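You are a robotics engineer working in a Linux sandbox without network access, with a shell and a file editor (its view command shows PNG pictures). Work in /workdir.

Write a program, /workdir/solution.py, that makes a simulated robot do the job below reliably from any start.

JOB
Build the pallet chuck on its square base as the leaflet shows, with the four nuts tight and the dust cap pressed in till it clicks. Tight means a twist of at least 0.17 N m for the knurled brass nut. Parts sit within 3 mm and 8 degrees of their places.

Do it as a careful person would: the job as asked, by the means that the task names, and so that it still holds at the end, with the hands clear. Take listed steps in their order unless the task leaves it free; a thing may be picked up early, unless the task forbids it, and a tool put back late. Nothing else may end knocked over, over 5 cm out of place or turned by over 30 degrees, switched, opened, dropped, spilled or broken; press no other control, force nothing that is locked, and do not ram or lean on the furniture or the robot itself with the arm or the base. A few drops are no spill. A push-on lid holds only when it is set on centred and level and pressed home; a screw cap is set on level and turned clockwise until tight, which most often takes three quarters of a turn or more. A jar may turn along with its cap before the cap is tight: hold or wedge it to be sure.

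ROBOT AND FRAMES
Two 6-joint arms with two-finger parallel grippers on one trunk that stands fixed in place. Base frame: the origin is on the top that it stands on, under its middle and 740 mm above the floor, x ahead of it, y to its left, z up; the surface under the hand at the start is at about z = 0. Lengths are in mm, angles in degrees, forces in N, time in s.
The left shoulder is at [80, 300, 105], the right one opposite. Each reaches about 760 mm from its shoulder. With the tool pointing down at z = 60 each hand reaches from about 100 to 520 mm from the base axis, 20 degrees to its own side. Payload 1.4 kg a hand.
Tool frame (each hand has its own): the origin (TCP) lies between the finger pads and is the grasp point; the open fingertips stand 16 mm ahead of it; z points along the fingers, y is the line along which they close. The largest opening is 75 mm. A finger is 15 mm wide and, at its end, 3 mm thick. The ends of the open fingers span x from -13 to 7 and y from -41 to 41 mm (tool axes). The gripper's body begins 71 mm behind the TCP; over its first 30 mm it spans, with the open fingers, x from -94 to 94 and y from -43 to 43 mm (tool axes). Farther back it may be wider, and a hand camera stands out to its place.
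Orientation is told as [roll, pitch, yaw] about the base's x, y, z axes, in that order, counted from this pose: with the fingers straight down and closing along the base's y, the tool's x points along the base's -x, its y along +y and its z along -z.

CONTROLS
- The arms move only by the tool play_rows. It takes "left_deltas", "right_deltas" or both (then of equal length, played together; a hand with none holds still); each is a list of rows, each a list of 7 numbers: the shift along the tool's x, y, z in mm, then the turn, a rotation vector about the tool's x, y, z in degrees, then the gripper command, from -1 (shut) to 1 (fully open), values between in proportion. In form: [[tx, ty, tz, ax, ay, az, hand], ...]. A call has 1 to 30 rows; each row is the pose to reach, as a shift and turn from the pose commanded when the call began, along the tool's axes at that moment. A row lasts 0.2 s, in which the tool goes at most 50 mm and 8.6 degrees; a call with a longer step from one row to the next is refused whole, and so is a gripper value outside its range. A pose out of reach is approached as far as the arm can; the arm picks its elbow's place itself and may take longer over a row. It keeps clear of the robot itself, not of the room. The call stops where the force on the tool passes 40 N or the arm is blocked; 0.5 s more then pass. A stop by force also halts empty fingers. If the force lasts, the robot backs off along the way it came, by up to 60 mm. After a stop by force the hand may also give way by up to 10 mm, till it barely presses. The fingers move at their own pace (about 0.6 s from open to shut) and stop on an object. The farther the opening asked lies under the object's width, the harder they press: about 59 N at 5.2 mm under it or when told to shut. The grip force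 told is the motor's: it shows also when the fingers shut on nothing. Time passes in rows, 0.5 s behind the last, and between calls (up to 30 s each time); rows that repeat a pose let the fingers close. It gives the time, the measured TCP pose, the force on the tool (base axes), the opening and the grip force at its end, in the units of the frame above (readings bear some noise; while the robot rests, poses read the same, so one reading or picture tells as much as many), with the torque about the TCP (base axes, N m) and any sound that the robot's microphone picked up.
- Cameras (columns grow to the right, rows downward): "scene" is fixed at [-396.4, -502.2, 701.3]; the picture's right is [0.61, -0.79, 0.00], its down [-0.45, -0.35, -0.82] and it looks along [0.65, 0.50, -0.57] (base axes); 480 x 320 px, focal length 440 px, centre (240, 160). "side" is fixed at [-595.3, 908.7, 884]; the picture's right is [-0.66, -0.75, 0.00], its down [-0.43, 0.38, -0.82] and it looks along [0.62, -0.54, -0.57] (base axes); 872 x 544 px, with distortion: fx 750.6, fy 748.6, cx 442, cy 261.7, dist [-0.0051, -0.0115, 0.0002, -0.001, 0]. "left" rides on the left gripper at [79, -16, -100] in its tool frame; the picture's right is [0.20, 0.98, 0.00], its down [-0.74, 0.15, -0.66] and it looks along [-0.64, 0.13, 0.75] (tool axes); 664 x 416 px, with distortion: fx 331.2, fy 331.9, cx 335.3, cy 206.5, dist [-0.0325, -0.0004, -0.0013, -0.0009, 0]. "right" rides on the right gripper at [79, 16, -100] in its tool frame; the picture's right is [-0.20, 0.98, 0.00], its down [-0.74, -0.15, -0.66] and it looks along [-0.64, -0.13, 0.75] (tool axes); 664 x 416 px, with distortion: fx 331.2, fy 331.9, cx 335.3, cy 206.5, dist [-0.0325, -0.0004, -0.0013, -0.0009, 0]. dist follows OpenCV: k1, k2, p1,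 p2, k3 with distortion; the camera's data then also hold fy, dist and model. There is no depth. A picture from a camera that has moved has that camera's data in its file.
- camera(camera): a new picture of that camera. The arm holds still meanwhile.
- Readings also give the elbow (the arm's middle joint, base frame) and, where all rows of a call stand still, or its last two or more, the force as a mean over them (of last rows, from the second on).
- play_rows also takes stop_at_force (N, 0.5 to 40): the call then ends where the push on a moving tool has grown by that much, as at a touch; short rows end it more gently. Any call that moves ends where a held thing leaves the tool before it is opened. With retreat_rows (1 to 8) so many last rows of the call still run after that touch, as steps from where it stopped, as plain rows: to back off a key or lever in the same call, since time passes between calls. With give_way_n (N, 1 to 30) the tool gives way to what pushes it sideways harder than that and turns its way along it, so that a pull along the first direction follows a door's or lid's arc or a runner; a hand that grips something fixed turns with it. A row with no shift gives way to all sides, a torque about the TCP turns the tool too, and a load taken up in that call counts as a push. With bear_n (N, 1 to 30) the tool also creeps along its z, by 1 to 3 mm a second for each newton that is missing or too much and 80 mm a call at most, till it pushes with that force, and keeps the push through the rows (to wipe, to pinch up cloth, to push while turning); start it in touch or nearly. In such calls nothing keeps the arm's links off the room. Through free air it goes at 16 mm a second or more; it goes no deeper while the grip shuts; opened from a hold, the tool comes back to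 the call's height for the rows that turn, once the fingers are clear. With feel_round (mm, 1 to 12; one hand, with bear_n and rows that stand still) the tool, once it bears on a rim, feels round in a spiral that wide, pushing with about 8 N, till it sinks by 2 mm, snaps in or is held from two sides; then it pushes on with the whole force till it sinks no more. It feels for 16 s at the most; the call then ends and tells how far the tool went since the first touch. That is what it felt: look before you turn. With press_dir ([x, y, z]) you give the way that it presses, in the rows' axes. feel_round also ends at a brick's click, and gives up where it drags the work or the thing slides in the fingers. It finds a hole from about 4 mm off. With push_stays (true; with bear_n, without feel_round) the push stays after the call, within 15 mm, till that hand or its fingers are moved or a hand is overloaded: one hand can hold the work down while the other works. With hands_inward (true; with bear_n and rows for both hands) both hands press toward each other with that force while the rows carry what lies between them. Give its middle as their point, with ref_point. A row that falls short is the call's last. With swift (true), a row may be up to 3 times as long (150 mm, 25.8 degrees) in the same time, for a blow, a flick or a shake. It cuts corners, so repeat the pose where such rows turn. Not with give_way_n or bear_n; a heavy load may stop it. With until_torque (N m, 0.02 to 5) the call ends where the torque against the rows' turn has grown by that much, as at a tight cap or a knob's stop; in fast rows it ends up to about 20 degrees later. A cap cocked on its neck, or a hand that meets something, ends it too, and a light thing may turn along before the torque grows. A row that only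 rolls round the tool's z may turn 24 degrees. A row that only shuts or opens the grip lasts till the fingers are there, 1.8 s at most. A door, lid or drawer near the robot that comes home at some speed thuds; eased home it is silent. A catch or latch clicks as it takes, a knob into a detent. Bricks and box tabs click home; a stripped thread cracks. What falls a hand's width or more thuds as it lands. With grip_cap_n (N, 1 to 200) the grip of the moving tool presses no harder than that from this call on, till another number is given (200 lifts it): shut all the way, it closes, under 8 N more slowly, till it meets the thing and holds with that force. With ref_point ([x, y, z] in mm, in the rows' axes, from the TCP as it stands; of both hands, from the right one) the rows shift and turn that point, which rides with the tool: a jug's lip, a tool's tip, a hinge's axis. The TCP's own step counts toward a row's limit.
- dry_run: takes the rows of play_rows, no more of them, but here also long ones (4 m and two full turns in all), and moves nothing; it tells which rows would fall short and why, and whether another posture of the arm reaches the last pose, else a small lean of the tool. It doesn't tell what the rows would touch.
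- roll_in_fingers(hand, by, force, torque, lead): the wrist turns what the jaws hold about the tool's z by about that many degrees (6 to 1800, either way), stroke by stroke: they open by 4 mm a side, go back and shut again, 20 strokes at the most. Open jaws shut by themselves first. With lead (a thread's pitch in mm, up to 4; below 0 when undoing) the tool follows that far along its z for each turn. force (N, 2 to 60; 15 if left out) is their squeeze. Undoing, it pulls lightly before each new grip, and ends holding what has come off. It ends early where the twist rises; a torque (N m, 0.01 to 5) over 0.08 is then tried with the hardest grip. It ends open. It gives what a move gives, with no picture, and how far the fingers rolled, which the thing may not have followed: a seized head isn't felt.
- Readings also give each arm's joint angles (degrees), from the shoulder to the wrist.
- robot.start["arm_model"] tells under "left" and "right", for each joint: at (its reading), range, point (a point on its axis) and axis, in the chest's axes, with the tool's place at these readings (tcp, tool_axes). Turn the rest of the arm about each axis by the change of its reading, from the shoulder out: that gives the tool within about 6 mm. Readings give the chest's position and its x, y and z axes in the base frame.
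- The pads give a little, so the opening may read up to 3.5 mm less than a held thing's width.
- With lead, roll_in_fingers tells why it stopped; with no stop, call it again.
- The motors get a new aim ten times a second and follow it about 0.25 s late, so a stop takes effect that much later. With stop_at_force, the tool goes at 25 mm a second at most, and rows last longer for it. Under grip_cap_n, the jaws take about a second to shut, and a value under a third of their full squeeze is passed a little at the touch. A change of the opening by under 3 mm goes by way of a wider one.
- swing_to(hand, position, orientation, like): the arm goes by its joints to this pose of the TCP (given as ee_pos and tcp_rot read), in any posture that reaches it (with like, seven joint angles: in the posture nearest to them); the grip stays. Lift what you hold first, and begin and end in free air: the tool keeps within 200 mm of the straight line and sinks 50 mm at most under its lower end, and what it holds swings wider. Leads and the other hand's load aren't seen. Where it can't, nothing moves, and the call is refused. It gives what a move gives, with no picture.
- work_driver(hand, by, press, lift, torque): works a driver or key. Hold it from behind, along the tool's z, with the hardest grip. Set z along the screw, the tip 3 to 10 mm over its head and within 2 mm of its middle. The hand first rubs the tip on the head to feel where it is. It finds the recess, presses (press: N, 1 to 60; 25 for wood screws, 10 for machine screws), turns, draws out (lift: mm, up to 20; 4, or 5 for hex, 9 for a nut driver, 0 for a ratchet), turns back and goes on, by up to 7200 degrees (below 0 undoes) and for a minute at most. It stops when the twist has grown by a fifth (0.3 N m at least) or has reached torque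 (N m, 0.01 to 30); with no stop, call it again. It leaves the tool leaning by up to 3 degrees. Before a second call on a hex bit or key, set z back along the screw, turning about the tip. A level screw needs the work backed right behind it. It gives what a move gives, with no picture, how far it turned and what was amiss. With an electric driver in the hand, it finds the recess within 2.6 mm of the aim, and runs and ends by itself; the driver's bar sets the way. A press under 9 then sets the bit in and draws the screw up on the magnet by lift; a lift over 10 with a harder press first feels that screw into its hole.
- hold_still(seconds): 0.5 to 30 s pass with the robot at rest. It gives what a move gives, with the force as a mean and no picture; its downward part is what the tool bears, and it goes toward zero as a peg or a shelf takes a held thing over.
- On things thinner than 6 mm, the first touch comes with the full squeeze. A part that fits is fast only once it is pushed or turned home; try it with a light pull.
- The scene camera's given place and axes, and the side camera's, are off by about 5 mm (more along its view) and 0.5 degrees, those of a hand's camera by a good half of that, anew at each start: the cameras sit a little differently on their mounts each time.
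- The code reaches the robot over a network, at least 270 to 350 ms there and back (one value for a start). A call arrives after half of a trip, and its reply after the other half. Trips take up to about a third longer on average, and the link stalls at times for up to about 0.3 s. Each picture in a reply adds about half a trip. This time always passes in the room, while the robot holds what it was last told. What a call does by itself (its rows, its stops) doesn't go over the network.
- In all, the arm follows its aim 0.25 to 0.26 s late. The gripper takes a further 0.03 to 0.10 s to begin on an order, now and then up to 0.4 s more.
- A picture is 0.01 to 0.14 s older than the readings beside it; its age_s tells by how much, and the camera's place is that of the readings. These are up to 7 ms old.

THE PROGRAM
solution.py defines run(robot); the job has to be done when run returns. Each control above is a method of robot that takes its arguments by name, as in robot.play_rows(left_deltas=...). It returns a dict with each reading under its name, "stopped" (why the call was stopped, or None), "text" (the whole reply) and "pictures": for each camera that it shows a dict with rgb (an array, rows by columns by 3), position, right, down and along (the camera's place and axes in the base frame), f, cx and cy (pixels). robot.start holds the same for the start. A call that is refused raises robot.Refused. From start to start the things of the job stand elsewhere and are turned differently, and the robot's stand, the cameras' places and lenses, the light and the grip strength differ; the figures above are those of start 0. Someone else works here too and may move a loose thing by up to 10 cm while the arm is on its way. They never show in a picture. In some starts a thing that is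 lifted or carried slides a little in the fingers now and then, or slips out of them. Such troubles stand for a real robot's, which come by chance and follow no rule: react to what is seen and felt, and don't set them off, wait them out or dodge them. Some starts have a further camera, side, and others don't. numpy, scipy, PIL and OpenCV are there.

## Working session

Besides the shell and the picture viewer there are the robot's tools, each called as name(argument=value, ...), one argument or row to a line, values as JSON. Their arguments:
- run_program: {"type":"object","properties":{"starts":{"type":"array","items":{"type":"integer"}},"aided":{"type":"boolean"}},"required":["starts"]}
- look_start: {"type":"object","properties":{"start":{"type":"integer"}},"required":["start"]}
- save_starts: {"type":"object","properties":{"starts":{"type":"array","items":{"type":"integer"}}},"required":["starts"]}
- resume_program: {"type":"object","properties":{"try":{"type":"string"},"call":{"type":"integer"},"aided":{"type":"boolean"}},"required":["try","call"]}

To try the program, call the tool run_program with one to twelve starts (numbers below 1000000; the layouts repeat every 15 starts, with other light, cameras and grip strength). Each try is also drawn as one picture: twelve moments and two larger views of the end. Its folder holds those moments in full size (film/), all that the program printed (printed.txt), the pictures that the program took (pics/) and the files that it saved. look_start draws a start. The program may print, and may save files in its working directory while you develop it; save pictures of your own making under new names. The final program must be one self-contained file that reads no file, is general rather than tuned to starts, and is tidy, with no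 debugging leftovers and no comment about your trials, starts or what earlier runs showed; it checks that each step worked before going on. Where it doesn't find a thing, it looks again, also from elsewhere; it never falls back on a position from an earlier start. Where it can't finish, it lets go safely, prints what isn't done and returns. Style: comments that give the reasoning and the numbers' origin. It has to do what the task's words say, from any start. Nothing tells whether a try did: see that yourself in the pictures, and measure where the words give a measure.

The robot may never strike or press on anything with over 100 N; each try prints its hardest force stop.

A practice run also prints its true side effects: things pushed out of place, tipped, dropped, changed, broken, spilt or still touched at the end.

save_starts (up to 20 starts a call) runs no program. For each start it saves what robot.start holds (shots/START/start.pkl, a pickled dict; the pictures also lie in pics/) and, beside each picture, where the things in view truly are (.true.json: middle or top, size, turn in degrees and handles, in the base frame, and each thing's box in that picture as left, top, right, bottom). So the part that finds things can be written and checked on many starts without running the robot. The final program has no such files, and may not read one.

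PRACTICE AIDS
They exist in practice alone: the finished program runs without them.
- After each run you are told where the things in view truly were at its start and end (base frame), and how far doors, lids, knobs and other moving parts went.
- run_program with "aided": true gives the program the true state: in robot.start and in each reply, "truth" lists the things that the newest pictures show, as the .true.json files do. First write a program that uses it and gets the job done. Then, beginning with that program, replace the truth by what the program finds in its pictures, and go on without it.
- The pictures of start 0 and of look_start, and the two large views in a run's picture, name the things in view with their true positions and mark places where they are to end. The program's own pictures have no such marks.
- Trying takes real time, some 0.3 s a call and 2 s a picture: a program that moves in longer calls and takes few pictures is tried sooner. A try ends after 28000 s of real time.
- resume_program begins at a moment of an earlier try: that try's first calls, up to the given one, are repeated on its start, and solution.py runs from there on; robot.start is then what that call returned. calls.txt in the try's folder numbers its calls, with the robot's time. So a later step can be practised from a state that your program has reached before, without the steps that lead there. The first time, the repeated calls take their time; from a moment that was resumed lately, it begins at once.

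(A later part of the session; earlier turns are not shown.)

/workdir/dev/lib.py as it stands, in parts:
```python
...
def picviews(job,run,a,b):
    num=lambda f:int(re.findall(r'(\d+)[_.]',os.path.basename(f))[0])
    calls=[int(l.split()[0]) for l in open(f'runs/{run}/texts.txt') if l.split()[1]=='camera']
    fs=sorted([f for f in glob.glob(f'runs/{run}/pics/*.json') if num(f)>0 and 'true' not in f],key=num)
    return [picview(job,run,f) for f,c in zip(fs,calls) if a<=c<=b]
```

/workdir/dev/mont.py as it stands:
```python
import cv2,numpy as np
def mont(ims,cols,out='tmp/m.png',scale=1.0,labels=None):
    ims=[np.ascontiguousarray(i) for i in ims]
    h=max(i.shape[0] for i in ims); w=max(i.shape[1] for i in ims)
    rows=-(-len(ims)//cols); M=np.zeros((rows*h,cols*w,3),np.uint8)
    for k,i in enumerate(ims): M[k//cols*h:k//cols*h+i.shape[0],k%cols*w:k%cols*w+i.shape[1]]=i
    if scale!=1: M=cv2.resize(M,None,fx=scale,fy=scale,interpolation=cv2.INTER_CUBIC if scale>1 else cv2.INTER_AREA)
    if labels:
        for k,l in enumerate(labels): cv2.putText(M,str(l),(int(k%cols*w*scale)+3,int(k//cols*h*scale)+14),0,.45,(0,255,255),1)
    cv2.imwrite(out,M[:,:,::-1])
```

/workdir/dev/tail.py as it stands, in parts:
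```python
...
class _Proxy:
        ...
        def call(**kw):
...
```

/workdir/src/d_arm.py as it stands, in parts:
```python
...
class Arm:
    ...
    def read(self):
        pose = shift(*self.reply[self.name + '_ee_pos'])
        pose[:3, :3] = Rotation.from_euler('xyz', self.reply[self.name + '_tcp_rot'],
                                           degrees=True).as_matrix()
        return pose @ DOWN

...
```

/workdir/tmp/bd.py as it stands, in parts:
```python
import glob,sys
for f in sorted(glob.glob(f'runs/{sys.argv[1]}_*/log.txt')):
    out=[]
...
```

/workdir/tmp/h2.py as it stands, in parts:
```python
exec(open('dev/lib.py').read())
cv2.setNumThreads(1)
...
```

View /workdir/runs/023_start77/film.png

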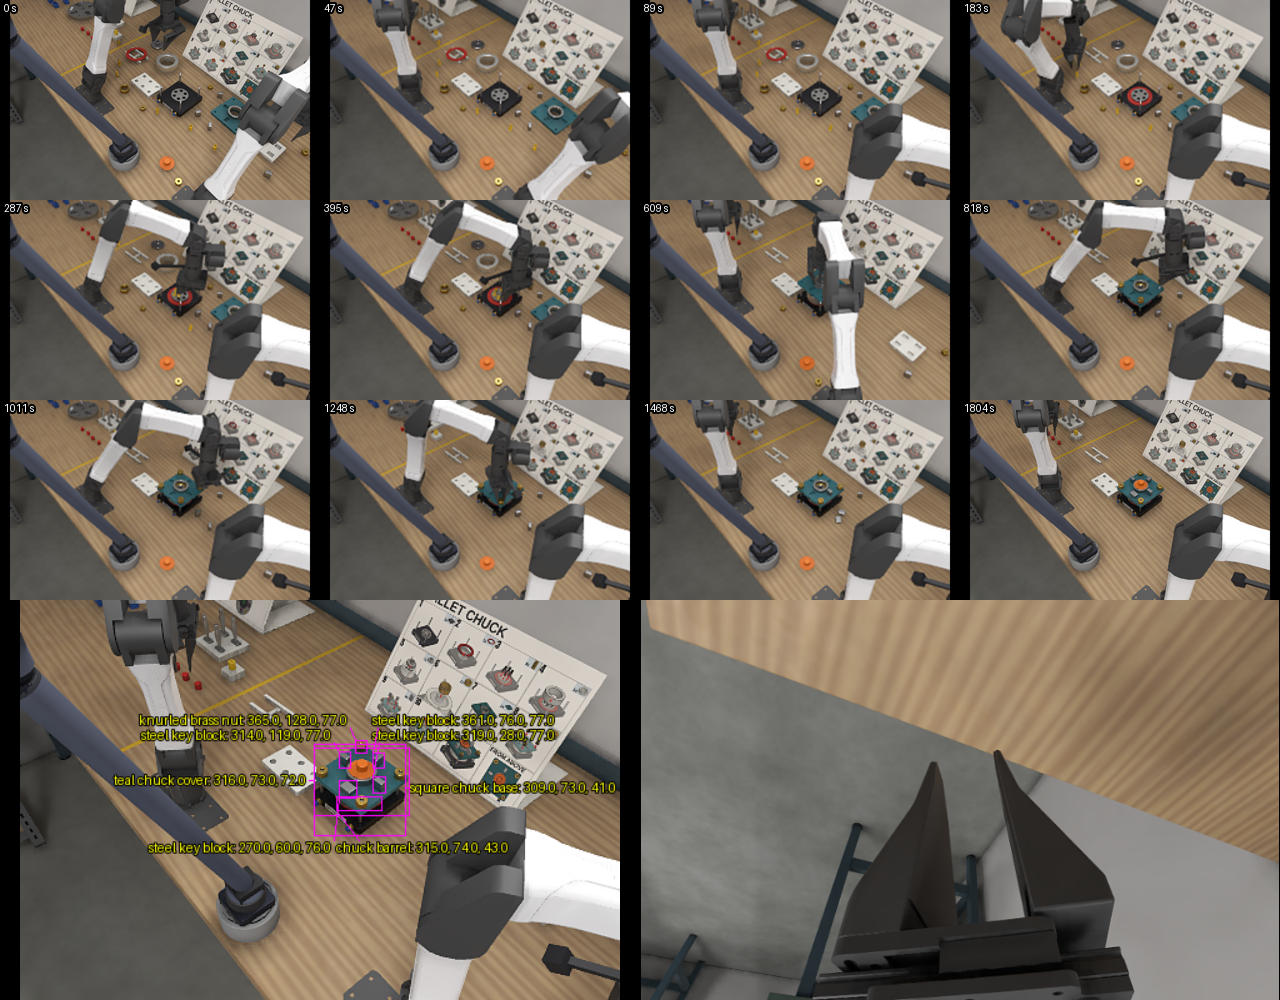

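```bash
cd /workdir && export OMP_NUM_THREADS=1 OPENBLAS_NUM_THREADS=1 && awk '$1>=700 && $1<=815' runs/023_start77/log.txt | grep -a -v -E ' (hunt|CHECKPOINT)' | cut -c1-130
```

```text
700 twist 22 [23. 6. 25.] 2.35 lag[1.4 1. 0.3] F[-1. 1. -0.] w20.4
701 twist 24 [16. 5. 36.] 2.24 lag[2. 1.7 0. ] F[-3. 2. 0.] w20.4
702 twist 26 [-45. -45. 44.] 2.24 lag[1.2 1. 0.1] F[-6. 5. -0.] w20.4
705 STROKE left 21 0.00
707 base 0.78 0.57 [ 1.2 -1.2 -1.1 0.1 0.1 0.6]
707 nut 0.73 1.00 70.98 1281.10
710 twist 2 [-18. -15. 3.] -0.07 lag[ 0.1 0.7 -0.2] F[-2. 0. -3.] w20.3
711 twist 4 [-26. -27. 1.] -0.10 lag[ 0.2 0.6 -0.2] F[-2. 1. -2.] w20.3
712 twist 6 [-24. -31. 7.] 0.09 lag[ 0.2 0.5 -0.2] F[-2. 0. -2.] w20.3
713 twist 8 [ 9. 16. 3.] 0.75 lag[ 0.1 0.2 -0.2] F[-2. 0. -2.] w20.3
714   !! play_rows ["left joints allow a turn about the tool's z of: [110.0, -130.0]", 'stopped in row 8 (left hand): the held thi
714 TROUBLE the left arm stopped: stopped in row 8 (left hand): the held thing left the tool; the commanded pose is now the measur
717 STROKE left 20 0.00
721 base 0.79 0.64 [-0.7 0.9 1.5 0.2 0.2 -0.1]
721 nut 0.73 1.00 70.59 1302.30
725 twist 2 [-1. 7. 25.] 1.85 lag[-0.2 -0.3 -2. ] F[ 1. -2. -1.] w20.6
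726 twist 4 [-17. -17. 34.] 2.32 lag[-0.3 -0.5 -2. ] F[-2. 0. -4.] w20.6
727 twist 6 [-21. -10. 41.] 2.47 lag[-0.5 -0.4 -2.1] F[-3. 1. -3.] w20.6
730 STROKE left 13 8.00
732 base 0.72 0.71 [ 1.3 -0.2 -1.1 -0. -0.4 -0. ]
732 nut 0.68 0.93 70.06 1317.30
735 twist 2 [-11. -16. 12.] 1.64 lag[ 0.3 -0.1 0.4] F[ 5. -3. 1.] w20.4
736 twist 4 [ 7. 15. 25.] 2.08 lag[ 0.1 -0.5 0.2] F[ 0. -1. 0.] w20.3
737 twist 6 [25. 19. 34.] 2.09 lag[ 0.5 -0.3 0.2] F[ 3. -3. 2.] w20.1
738 twist 8 [-16. -11. 43.] 2.87 lag[ 0.4 -0.6 0.2] F[-3. 2. -0.] w20.1
741 STROKE left 21 0.00
743 base 0.77 0.61 [-0.6 -0.4 -0.1 -0.1 -0.1 0. ]
743 nut 0.74 1.00 70.70 1333.70
746 twist 2 [-7. 6. 21.] 1.57 lag[ 0.1 0.4 -0.9] F[-1. 0. 0.] w20.1
747 twist 4 [-13. 13. 26.] 1.84 lag[ 0.1 0.5 -0.9] F[-2. 1. 0.] w20.2
748 twist 6 [ 6. 21. 31.] 2.26 lag[ 0.4 1.6 -1. ] F[-1. -2. -0.] w20.5
749 twist 8 [10. 3. 46.] 2.86 lag[ 0. 1.1 -1.1] F[-3. -0. 1.] w20.5
752 STROKE left 21 0.00
754 base 0.69 0.55 [ 0.3 0. 0.1 -0.1 0.2 -0.3]
754 nut 0.73 1.00 70.48 1348.80
757 twist 2 [ 0. -8. 19.] 1.38 lag[ 0.9 0.8 -1.2] F[-1. 0. 0.] w20.4
758 twist 4 [-2. -8. 21.] 1.43 lag[ 0.6 0.8 -1.1] F[-1. 1. -1.] w20.4
759 twist 6 [-8. -4. 41.] 1.90 lag[-0. 0.1 -1.3] F[ 2. -2. 1.] w20.4
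762 PLAN key block 1.95 1.95 True right [ 302.9 -100.2] 8.00 12
765 pick 0.42 1.00 [ 0.5 -0.8 0.1 0. -0.1 -1.5]
767 pick 0.37 1.00 [ 0.5 0.1 -0. -0. -0.1 0.3]
771 grip [ 0.3 -0.4 -0.2 0.2 0. -0. ] lag[-1.5 -5. 0.2] F[-1. -2. -1.] w11.3
773 held 0.52 0.40 0.52 [-0.8 -0.1 -0.1 0.1 0.5 -0.1]
775 held 0.88 0.40 0.88 [-0.2 -0.1 -0.1 0. 0.8 -0. ]
775 base 0.66 0.63 [ 1.2 0.6 0.4 -0.1 -0.3 -0.1]
779 held 0.82 0.37 0.82 [-0.1 -0.1 -0. 0. 0.5 -0. ]
779 base 0.68 0.64 [-0.3 -0.8 -0.3 -0. 0. -0.1]
782 above 73.03 [-0.1 0. ] lag[-2.1 -3.4 -3. ] F[ 0. 0. -0.] w11.1
783 down 70.73 [-0.7 0.3] lag[-2.5 -4.1 -1.3] F[2. 1. 1.] w11.1
784 down 69.68 [ 0.6 -0.5] lag[-1.7 -4.1 1.4] F[1. 1. 0.] w11.1
785 down 66.26 [ 0.1 -0.1] lag[-1.6 -4.5 -0.5] F[-1. -0. -0.] w11.1
786 down 64.86 [ 0.1 -0.3] lag[-1.2 -4.8 0.9] F[0. 1. 1.] w11.1
787 down 64.66 [ 0.1 -0.3] lag[-0.8 -5.3 0.9] F[-5. -4. -1.] w11.1
791 base 0.65 0.68 [ 0.1 0.2 -0.2 0.1 -0. 0.1]
791 done 0.59 0.78 [-0. -0.6 1.1 0.2 0.4 0.6]
791 PLAN key block 2.57 2.57 True right [ 307.4 -344.5] 8.00 12
793 pick 0.62 1.00 [-0.6 -0.7 -0.2 -0. -0. 1.3]
795 pick 0.56 1.00 [ 0.7 -0.7 -0.1 -0. 0. -0.1]
800 grip [0.3 0. 0.7 0.1 0.1 0.1] lag[-2.7 -3.7 -0.5] F[-0. 0. -1.] w11.1
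802 held 0.75 0.46 0.71 [-0.5 -0.2 -0.1 0.1 -1.6 -0.1]
803   !! play_rows ["right joints allow a turn about the tool's z of: [60.0, -30.0]", 'stopped in row 18 (right hand): the held th
803 TROUBLE the right arm stopped: stopped in row 18 (right hand): the held thing left the tool; the commanded pose is now the mea
```

```bash
cd /workdir && export OMP_NUM_THREADS=1 OPENBLAS_NUM_THREADS=1 && cat > tmp/ends.py <<'E'
exec(open('dev/lib.py').read())
ims=[]
for d in sorted(glob.glob(f'runs/{sys.argv[1]}_*')):
    f=sorted(glob.glob(d+'/film/*'))[-1];im=cv2.imread(f)[...,::-1]
    b=cv2.GaussianBlur(np.float32(im),(0,0),1);o=(b[...,0]>1.6*b[...,1])&(b[...,1]>1.3*b[...,2])&(b[...,0]>120)
    y,x=np.unravel_index(cv2.GaussianBlur(np.float32(o),(0,0),6).argmax(),o.shape);x=np.clip(x,60,580);y=np.clip(y+15,60,340)
    c=cv2.resize(im[y-60:y+60,x-60:x+60],None,fx=3,fy=3,interpolation=cv2.INTER_CUBIC).copy();cv2.putText(c,d.split('start')[1],(5,20),0,.7,(0,255,0),2);ims.append(c)
mont(ims,4)
E
python tmp/ends.py 023
```

```text
(no output)
```

View /workdir/tmp/m.png

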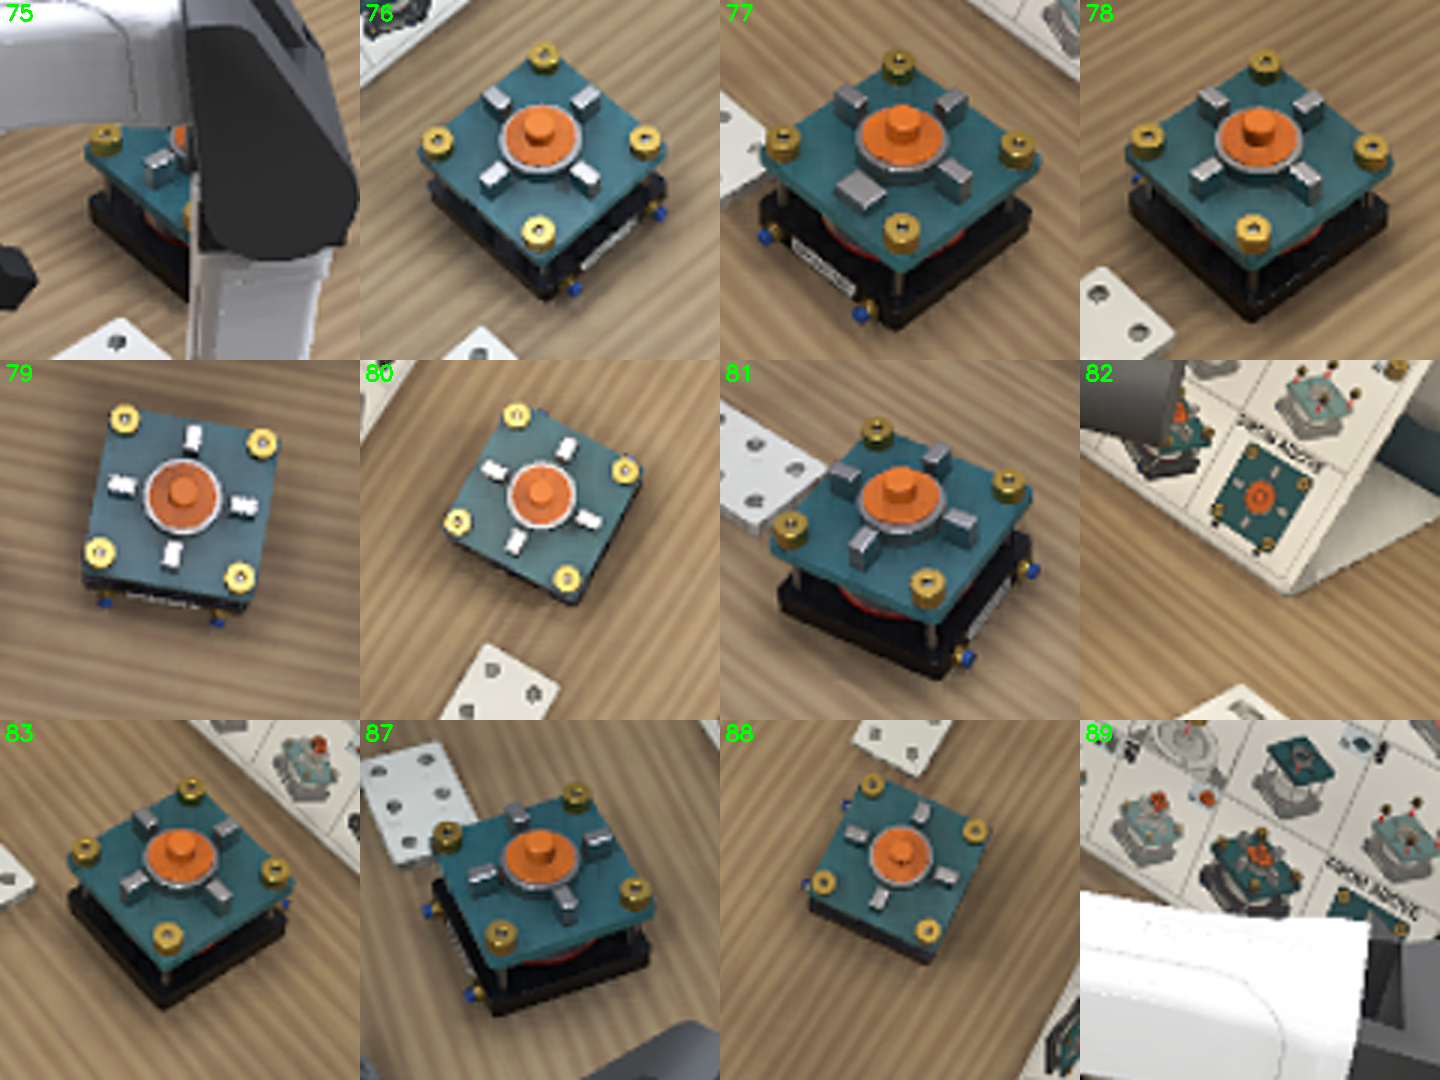

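```bash
cd /workdir && export OMP_NUM_THREADS=1 OPENBLAS_NUM_THREADS=1 && cat dev/show.py; awk '$1>=803' runs/023_start77/log.txt | grep -a -E ' (base|done|PLAN|FOUND|CHECKPOINT)' | cut -c1-110; cat > tmp/p.py <<'E'
"""python tmp/p.py cols scale RUN:call[-call] ..."""
exec(open('dev/lib.py').read())
ims=[]
for a in sys.argv[3:]:
    run,r=a.split(':');num=lambda f:int(re.findall(r'(\d+)[_.]',os.path.basename(f))[0])
    calls=[int(l.split()[0]) for l in open(f'runs/{run}/calls.txt') if l.split()[-1]=='camera']
    fs=sorted([f for f in glob.glob(f'runs/{run}/pics/*.png') if num(f)>0],key=num)
    sel=list(zip(fs,calls))[-int(r[4:] or 1):] if r.startswith('last') else [(f,c) for f,c in zip(fs,calls) if int(r.split('-')[0])<=c<=int(r.split('-')[-1])]
    for f,c in sel:
        im=cv2.imread(f)[::-1,::-1,::-1];s=float(sys.argv[2]);im=cv2.resize(im,None,fx=s,fy=s,interpolation=cv2.INTER_AREA);cv2.putText(im,f'{run.split("start")[1]}:{c}',(5,20),0,.6,(0,255,0),2);ims.append(im)
mont(ims,int(sys.argv[1]))
E
python tmp/p.py 3 .75 023_start77:779-814 023_start75:last 023_start82:last 023_start89:last 2>&1 | tail
```

```text
"""python dev/show.py RUN pattern... [s=scale c=crop n=cols raw=1]"""
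exec(open('/workdir/dev/lib.py').read())
if os.path.exists("/workdir/tmp/m.png"): os.remove("/workdir/tmp/m.png")
a=dict(x.split('=') for x in sys.argv[2:] if '=' in x);pats=[x for x in sys.argv[2:] if '=' not in x]
fs=[f for p in pats for f in sorted(glob.glob(f'/workdir/runs/{sys.argv[1]}/tr/{p}*.pkl'))]
ims=[];L=[]
for f in fs:
    v,items,m=loadtr(f);sc=float(a.get('s',2));c=int(a.get('c',0))
    im=cv2.resize(v.rgb,None,fx=sc,fy=sc,interpolation=cv2.INTER_CUBIC);cen=np.array([332,208])*sc
    for k,(sh,T) in enumerate(items):
        rows=v.edges(sh,T,[it for j,it in enumerate(items) if j!=k])[0]
        if not len(rows): continue
        uv=(v.project(apply(T,rows[:,:3]))+.5)*sc-.5
        if k==0: cen=(uv.max(0)+uv.min(0))/2
        if 'raw' not in a:
            for u in uv: cv2.circle(im,(int(round(u[0])),int(round(u[1]))),1 if sc>2 else 0,[(0,255,0),(255,0,255),(0,255,255)][k%3],-1)
    if 'tip' in a: cen=v.project(apply(m['tool'],[0,0,15]))*sc
    if c:
        x=int(np.clip(cen[0]-c//2,0,im.shape[1]-c));y=int(np.clip(cen[1]-c//2,0,im.shape[0]-c));im=im[y:y+c,x:x+c]
    ims.append(im[::-1,::-1]);L.append(f.split('/')[-3].split('start')[1]+':'+os.path.basename(f)[:-4])
mont(ims,int(a.get('n',4)),labels=L);print(len(ims))
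823 PLAN key block 3.80 3.80 True left [448.8 -19.4] 16.00 12
835 base 0.68 0.65 [-1.3 -0.1 0. -0.1 0.4 0.5]
837 base 0.68 0.62 [ 0.1 0.2 -0. 0. 0.1 0.1]
852 base 0.69 0.68 [ 0.5 0.7 -0.6 0.1 -0.1 -0.1]
852 done 0.71 0.75 [-0. -0.2 -0.1 1.8 -0.4 0.9]
852 CHECKPOINT real 2459 sim 1536 cpu 146 MB 196
852 PLAN key block 6.36 6.36 True left [313.6 -30.4] 0.00 20
865 base 0.79 0.73 [-0.6 0.5 0.5 0. 0.1 -0.4]
867 base 0.78 0.75 [ 0.7 -0.7 0.2 0. 0.1 0.2]
879 base 0.75 0.77 [-0.7 -0.2 0.4 -0.1 0.1 -0. ]
879 done 0.37 0.76 [ 0.2 0. -0.8 -0.4 1.2 -0.2]
879 CHECKPOINT real 2492 sim 1575 cpu 148 MB 196
922 FOUND key block [338.3 -45.6 5.7] 90.08
941 PLAN key block 5.79 5.79 True right [ 312.9 -230.9] 24.00 12
952 base 0.65 0.60 [ 0.4 -1.3 0.3 0.3 -0.1 -0.3]
956 base 0.66 0.60 [ 0.4 0.9 -0.6 -0.1 -0. 0.2]
970 base 0.64 0.58 [ 0. 0.3 -0.1 0.1 -0. 0.1]
970 done 0.47 0.76 [-0. -0. 0.5 0.2 -1.7 -0.9]
970 CHECKPOINT real 2644 sim 1734 cpu 161 MB 222
970 PLAN dust cap 3.21 3.21 True right [ 91.7 -109.7] 16.00 22
982 base 0.55 0.69 [ 0. -0.4 0.2 -0.1 -0.2 0. ]
985 base 0.55 0.67 [ 0.4 0.5 -0. -0.2 0.1 0.1]
997 base 0.57 0.75 [-0.5 -0.2 -0.5 0.2 -0. -0. ]
997 done 0.76 0.98 [-0.2 -0.2 2.9 0.8 -0.7 -0. ]
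997 CHECKPOINT real 2687 sim 1774 cpu 163 MB 222
1000 base 0.62 0.72 [-0.5 0.2 0.4 -0.2 0.2 -0.1]
1009 CHECKPOINT real 2713 sim 1798 cpu 164 MB 222
```

View /workdir/tmp/m.png

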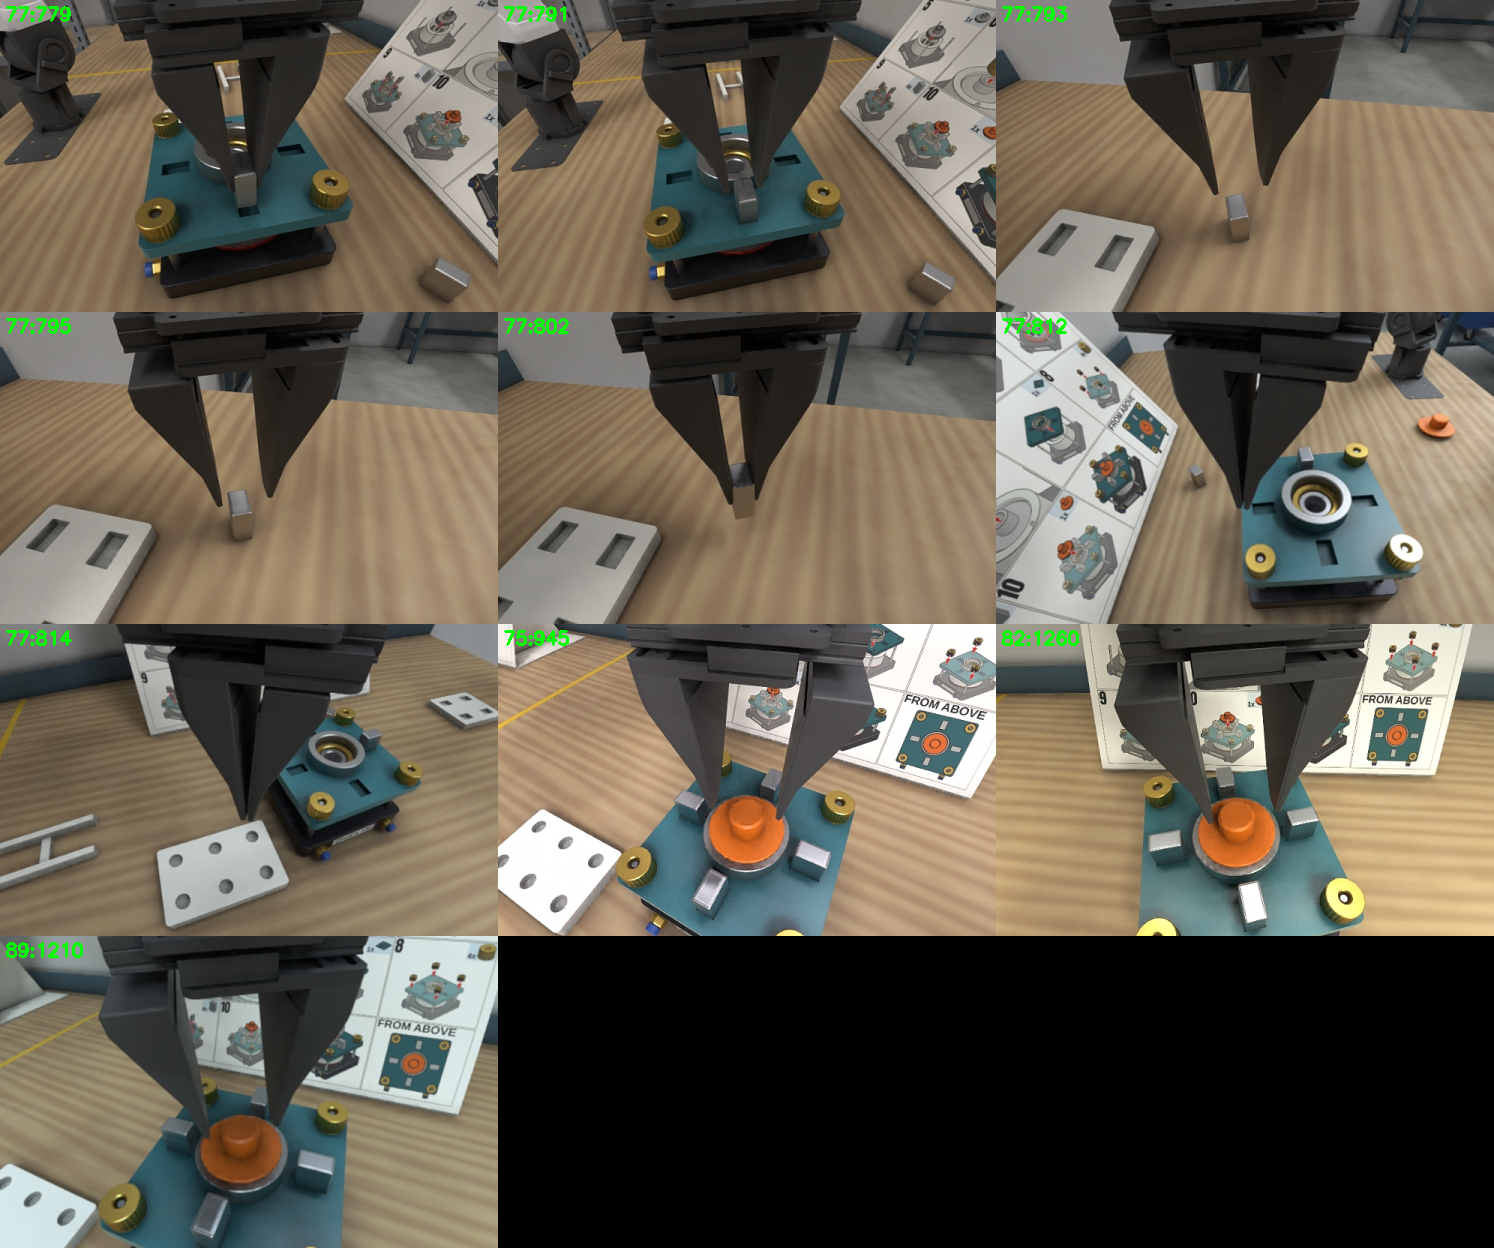

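```bash
cd /workdir && export OMP_NUM_THREADS=1 OPENBLAS_NUM_THREADS=1 && awk '$1>=804 && $1<=880' runs/023_start77/log.txt | grep -a -v -E ' (hunt|CHECKPOINT)' | cut -c1-110; python tmp/p.py 4 .6 023_start77:816-879 2>&1 | tail
```

```text
816   spot [313. 118.1 77.5] 0.65 -0.35 [312.8 119.8 59.9] 90.58
816   spot [270.2 70.9 77.1] 0.67 -0.33 [272.9 69.8 60. ] 90.16
816   spot [360.1 75.3 77.4] 0.31 0.01 [362. 71.2 82.8] 93.25
816   spot [314.8 139.5 38. ] 0.25 -0.05 [321.6 139.7 40.7] 89.42
816   spot [374.8 55.5 54. ] 0.00 -0.20 [367.3 48. 37.5] 90.00
816   spot [314.8 28.5 94. ] 0.68 -0.32 [318.1 27.7 77. ] 2.28
816   spot [392.8 40.5 38. ] 0.00 -0.30 [385.3 33. 45.5] 90.00
816   spot [293.8 148.5 78. ] 0.34 0.14 [285.1 143.8 63.6] 88.55
816   spot [272.8 139.5 54. ] 0.28 -0.02 [284.3 141.4 46.1] 86.14
816   spot [332.8 13.5 78. ] 0.19 -0.81 [332.2 19.9 64.8] 90.26
816   spot [374.8 43.5 86. ] 0.22 -0.78 [370.6 30. 66.3] 89.04
823   spot [ 350.7 -256.9 30. ] 0.45 -0.55 [ 365.2 -260.7 2. ] 86.29
823   spot [ 365.7 -229.9 6. ] 0.46 -0.54 [ 371.7 -238.1 -11.2] 90.33
823   spot [ 437.7 -229.9 6. ] 0.40 -0.60 [ 443.2 -235.7 -10.5] 89.39
823   spot [ 350.7 -319.9 30. ] 0.28 -0.02 [ 354.9 -325.1 37.2] 94.28
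823   spot [ 347.7 -277.9 38. ] 0.42 0.12 [ 350.5 -285.8 44.3] 92.88
823   spot [ 350.7 -298.9 22. ] 0.35 0.15 [ 358.7 -305. 30.8] 93.51
823   spot [ 410.7 -226.9 6. ] 0.24 -0.76 [ 411. -233.8 -1.3] 89.90
823   spot [ 365.7 -331.9 6. ] 0.33 -0.67 [ 372.3 -321.9 3.9] 90.59
823 PLAN key block 3.80 3.80 True left [448.8 -19.4] 16.00 12
826 pick 0.48 1.00 [-0.2 -1.3 0.2 -0. 0. 1.8]
828 pick 0.50 1.00 [ 0.3 0.5 0.1 0. 0.1 -1.2]
831 grip [-0.3 -0.8 -0.5 -0.2 0.1 0.3] lag[-0. 3.1 -5.9] F[ 9. -6. 1.] w11.5
833 held 0.64 0.45 0.58 [-0.9 0.1 -0.2 -0.1 -1.6 0.1]
835 held 0.85 0.41 0.85 [-0.1 0.2 -0.1 -0.1 0.6 0.1]
835 base 0.68 0.65 [-1.3 -0.1 0. -0.1 0.4 0.5]
837 held 0.87 0.41 0.87 [-0.2 0.1 -0.1 -0.1 0.7 0.1]
837 base 0.68 0.62 [ 0.1 0.2 -0. 0. 0.1 0.1]
842 above 72.52 [ 0.2 -0.7] lag[ 0.1 3. -4. ] F[1. 0. 0.] w11.4
843 down 70.25 [ 0.5 -0.1] lag[ 0. 2.7 -2.3] F[-1. -1. -0.] w11.4
844 down 69.40 [ 0.4 -0. ] lag[-0.5 1.9 0.8] F[ 1. -0. 3.] w11.4
845 down 69.31 [-0.2 0.4] lag[0.1 2.8 4.7] F[-1. -0. 4.] w11.4
846 rub 66.39 [1.7 0.9] lag[ 0.5 1.9 -3.4] F[-1. 1. -1.] w11.4
847 down 64.99 [1.4 0.8] lag[ 0.9 0.1 -1.3] F[ 0. 0. -0.] w11.4
848 down 63.48 [1.2 1.3] lag[ 2.3 -0.7 -0.7] F[-0. -1. -0.] w11.4
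852 base 0.69 0.68 [ 0.5 0.7 -0.6 0.1 -0.1 -0.1]
852 done 0.71 0.75 [-0. -0.2 -0.1 1.8 -0.4 0.9]
852 PLAN key block 6.36 6.36 True left [313.6 -30.4] 0.00 20
854 pick 0.33 1.00 [ 2.7 6.4 0. -0. 0.1 -3.3]
857 pick 0.27 1.00 [ 0.1 1.4 -0. -0. 0. -1.9]
861 grip [-0.3 -0.3 1.8 0.2 0.4 0.2] lag[ 1.6 2.1 -0.4] F[-0. 1. 1.] w18.9
863 held 0.10 0.32 0.05 [-0.7 -0. -0. 0. -8. -0. ]
865 held 0.55 0.55 0.23 [ 0.7 -0.2 13.7 0.1 0.7 -0. ]
865 base 0.79 0.73 [-0.6 0.5 0.5 0. 0.1 -0.4]
867 held 0.49 0.71 0.16 [-1.1 -0.1 8.1 0.1 0.5 -0. ]
867 base 0.78 0.75 [ 0.7 -0.7 0.2 0. 0.1 0.2]
873 above 72.10 [-0.5 -0.2] lag[ 0.4 1.9 -1.2] F[ 1. 0. -1.] w18.9
874 down 69.04 [0.5 0.2] lag[ 0.6 1.3 -0.3] F[1. 0. 1.] w18.9
875 down 62.58 [-1.3 -0.9] lag[-0.2 2.3 -2.7] F[ 1. -1. -0.] w18.9
879 base 0.75 0.77 [-0.7 -0.2 0.4 -0.1 0.1 -0. ]
879 done 0.37 0.76 [ 0.2 0. -0.8 -0.4 1.2 -0.2]
```

View /workdir/tmp/m.png

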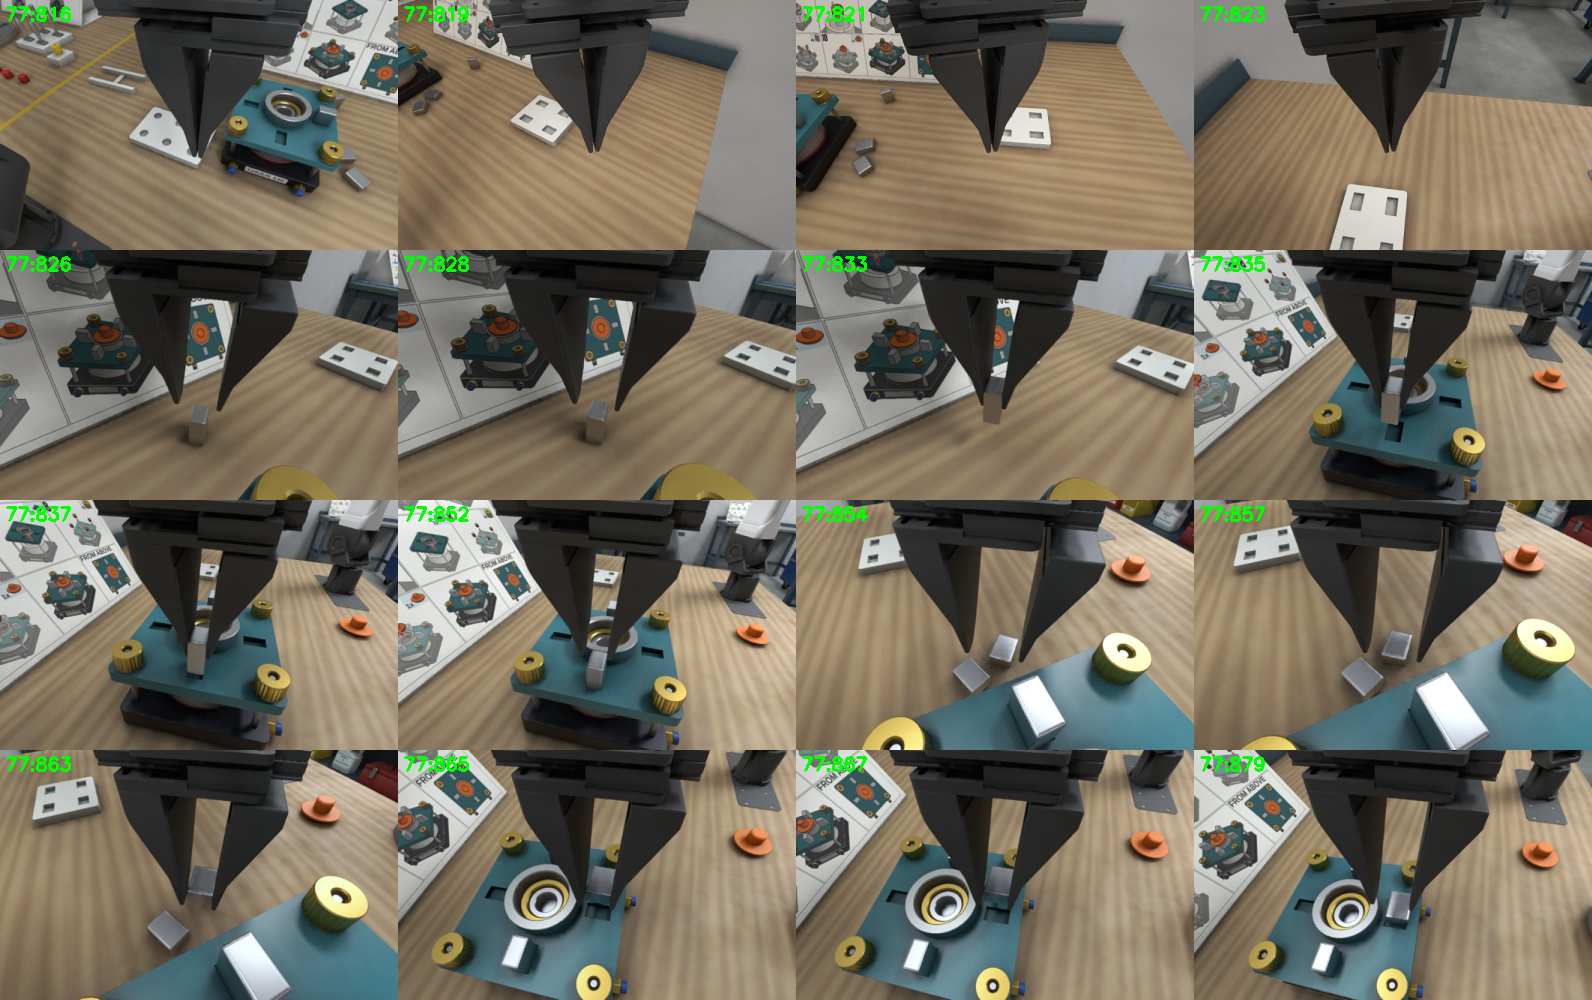

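```bash
cd /workdir && export OMP_NUM_THREADS=1 OPENBLAS_NUM_THREADS=1 && cat > tmp/sc.py <<'E'
import glob,collections,numpy as np,sys
D=collections.defaultdict(list)
for f in [f for r in sys.argv[1:] for f in sorted(glob.glob(f'runs/{r}_*/log.txt'))]:
    kind=None
    for l in open(f,errors='ignore'):
        w=l.split()
        if len(w)<3: continue
        if w[1]=='PLAN': kind=w[2];n=collections.Counter()
        if w[1]=='RIGHT': kind='fallen';n=collections.Counter()
        if w[1] in('pick','held','done'):
            n[w[1]]+=1;D[kind,w[1],min(n[w[1]],2)].append((float(w[2]),f.split('start')[1].split('/')[0]+':'+w[0]))
for k in sorted(D):
    v=sorted(D[k]);print(*k,len(v),'med',v[len(v)//2][0],'p10',v[len(v)//10][0],' '.join(f'{a}@{b}' for a,b in v[:5]))
E
python tmp/sc.py 020 023
```

```text
ball done 1 24 med 0.7 p10 0.66 0.62@50:296 0.64@53:375 0.66@51:341 0.66@88:323 0.67@47:329
ball held 1 25 med 0.58 p10 0.52 0.52@49:343 0.52@51:323 0.52@53:359 0.52@59:379 0.53@89:327
ball held 2 49 med 0.59 p10 0.55 0.52@47:313 0.54@48:297 0.54@53:361 0.54@87:288 0.55@47:315
ball pick 1 26 med 0.63 p10 0.51 0.01@56:352 0.5@79:385 0.51@89:321 0.55@53:351 0.55@59:371
ball pick 2 25 med 0.61 p10 0.55 0.54@79:387 0.54@89:323 0.55@88:296 0.56@50:276 0.56@59:373
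barrel done 1 24 med 0.88 p10 0.85 0.83@51:287 0.85@47:273 0.85@80:301 0.86@46:362 0.86@75:285
barrel held 1 24 med 0.82 p10 0.71 0.66@49:285 0.71@56:291 0.71@87:234 0.72@57:261 0.72@77:267
barrel held 2 48 med 0.83 p10 0.76 0.7@53:289 0.71@88:247 0.72@83:354 0.73@49:287 0.76@77:269
barrel pick 1 25 med 0.87 p10 0.85 0.01@80:265 0.84@78:247 0.85@48:236 0.85@53:276 0.86@46:339
barrel pick 2 24 med 0.86 p10 0.8 0.75@78:249 0.79@48:238 0.8@53:278 0.82@47:250 0.82@51:265
cover done 1 24 med 0.78 p10 0.75 0.74@47:379 0.74@89:377 0.75@83:469 0.75@88:360 0.76@45:361
cover held 1 31 med 0.83 p10 0.8 0.77@47:338 0.79@45:338 0.79@77:360 0.8@75:364 0.8@89:355
cover held 2 128 med 0.81 p10 0.79 0.44@54:390 0.51@54:400 0.76@47:340 0.76@83:434 0.78@75:451
cover pick 1 32 med 0.83 p10 0.8 0.12@48:313 0.79@47:332 0.8@75:353 0.8@77:353 0.8@83:426
cover pick 2 31 med 0.83 p10 0.8 0.78@47:334 0.78@83:428 0.8@45:333 0.8@51:345 0.8@77:355
dust done 1 20 med 0.75 p10 0.72 0.72@48:915 0.72@53:1138 0.72@56:951 0.73@45:876 0.73@79:1081
dust held 1 21 med 0.75 p10 0.7 0.67@53:1122 0.69@87:890 0.7@50:950 0.7@75:925 0.72@57:1127
dust held 2 46 med 0.79 p10 0.7 0.64@76:1163 0.66@76:1166 0.68@79:1065 0.69@45:866 0.7@46:1126
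dust pick 1 21 med 0.72 p10 0.69 0.65@87:882 0.67@53:1116 0.69@82:1151 0.69@88:953 0.7@56:926
dust pick 2 21 med 0.72 p10 0.66 0.63@87:885 0.65@57:1122 0.66@89:1191 0.69@56:928 0.69@59:1382
fallen pick 1 4 med 0.53 p10 0.43 0.43@77:924 0.52@83:612 0.53@83:594 0.71@51:514
fallen pick 2 4 med 0.7 p10 0.38 0.38@77:926 0.48@83:596 0.7@51:516 0.71@83:614
key done 1 85 med 0.6 p10 0.5 0.37@77:879 0.43@53:1064 0.43@79:1055 0.46@59:1378 0.46@81:894
key held 1 98 med 0.62 p10 0.46 0.1@77:863 0.26@45:835 0.32@79:932 0.38@46:1084 0.38@78:858
key held 2 212 med 0.74 p10 0.59 0.46@53:948 0.48@46:1086 0.49@77:867 0.52@57:1028 0.52@83:977
key pick 1 99 med 0.54 p10 0.42 0.31@47:1266 0.33@77:854 0.33@79:1019 0.37@89:1063 0.39@80:847
key pick 2 99 med 0.52 p10 0.38 0.27@77:857 0.3@47:1268 0.31@89:1065 0.32@80:823 0.32@89:1160
nut done 1 96 med 0.72 p10 0.67 0.21@54:612 0.22@51:557 0.59@83:592 0.66@47:471 0.66@88:452
nut held 1 101 med 0.65 p10 0.55 0.49@50:382 0.51@53:441 0.51@53:466 0.52@75:532 0.52@80:407
nut held 2 198 med 0.64 p10 0.54 0.41@88:394 0.49@76:573 0.49@88:396 0.51@53:443 0.51@77:402
nut pick 1 106 med 0.64 p10 0.55 -0.02@81:356 0.0@45:385 0.02@47:414 0.02@54:504 0.15@77:460
nut pick 2 101 med 0.64 p10 0.57 0.39@88:435 0.5@45:397 0.53@48:353 0.54@88:364 0.55@54:591
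piston done 1 24 med 0.68 p10 0.6 0.59@53:342 0.6@47:302 0.6@49:332 0.61@82:309 0.61@83:394
piston held 1 24 med 0.53 p10 0.49 0.48@77:299 0.49@49:315 0.49@53:324 0.49@87:261 0.49@88:270
piston held 2 52 med 0.57 p10 0.53 0.52@88:272 0.53@49:317 0.53@51:297 0.53@56:328 0.53@83:381
piston pick 1 26 med 0.58 p10 0.53 -0.0@53:307 0.01@46:364 0.53@45:281 0.54@53:316 0.54@77:293
piston pick 2 24 med 0.57 p10 0.52 0.49@87:253 0.51@53:319 0.52@77:295 0.52@88:265 0.53@83:375
seal done 1 24 med 0.91 p10 0.89 0.87@88:74 0.88@89:82 0.89@78:80 0.9@47:78 0.9@53:81
seal held 1 24 med 0.73 p10 0.67 0.66@89:63 0.67@47:64 0.67@88:62 0.68@53:62 0.68@59:64
seal held 2 48 med 0.82 p10 0.77 0.71@82:66 0.76@89:65 0.77@49:104 0.77@79:102 0.77@88:64
seal pick 1 24 med 0.81 p10 0.77 0.74@53:56 0.75@89:56 0.77@83:56 0.78@88:56 0.79@46:56
seal pick 2 24 med 0.8 p10 0.76 0.73@89:58 0.74@53:58 0.76@76:58 0.76@88:58 0.77@46:58
spring done 1 144 med 0.77 p10 0.72 0.6@89:256 0.61@78:195 0.62@54:256 0.64@59:113 0.68@48:155
spring held 1 147 med 0.37 p10 0.21 0.1@83:181 0.15@53:206 0.15@54:235 0.15@88:113 0.16@46:224
spring held 2 314 med 0.35 p10 0.24 0.19@79:184 0.19@81:193 0.2@45:145 0.2@46:252 0.2@51:199
spring pick 1 147 med 0.83 p10 0.78 0.69@81:106 0.7@51:133 0.7@54:226 0.74@82:216 0.74@87:204
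spring pick 2 147 med 0.73 p10 0.61 0.37@54:229 0.53@82:162 0.55@51:135 0.56@89:171 0.58@45:82
```

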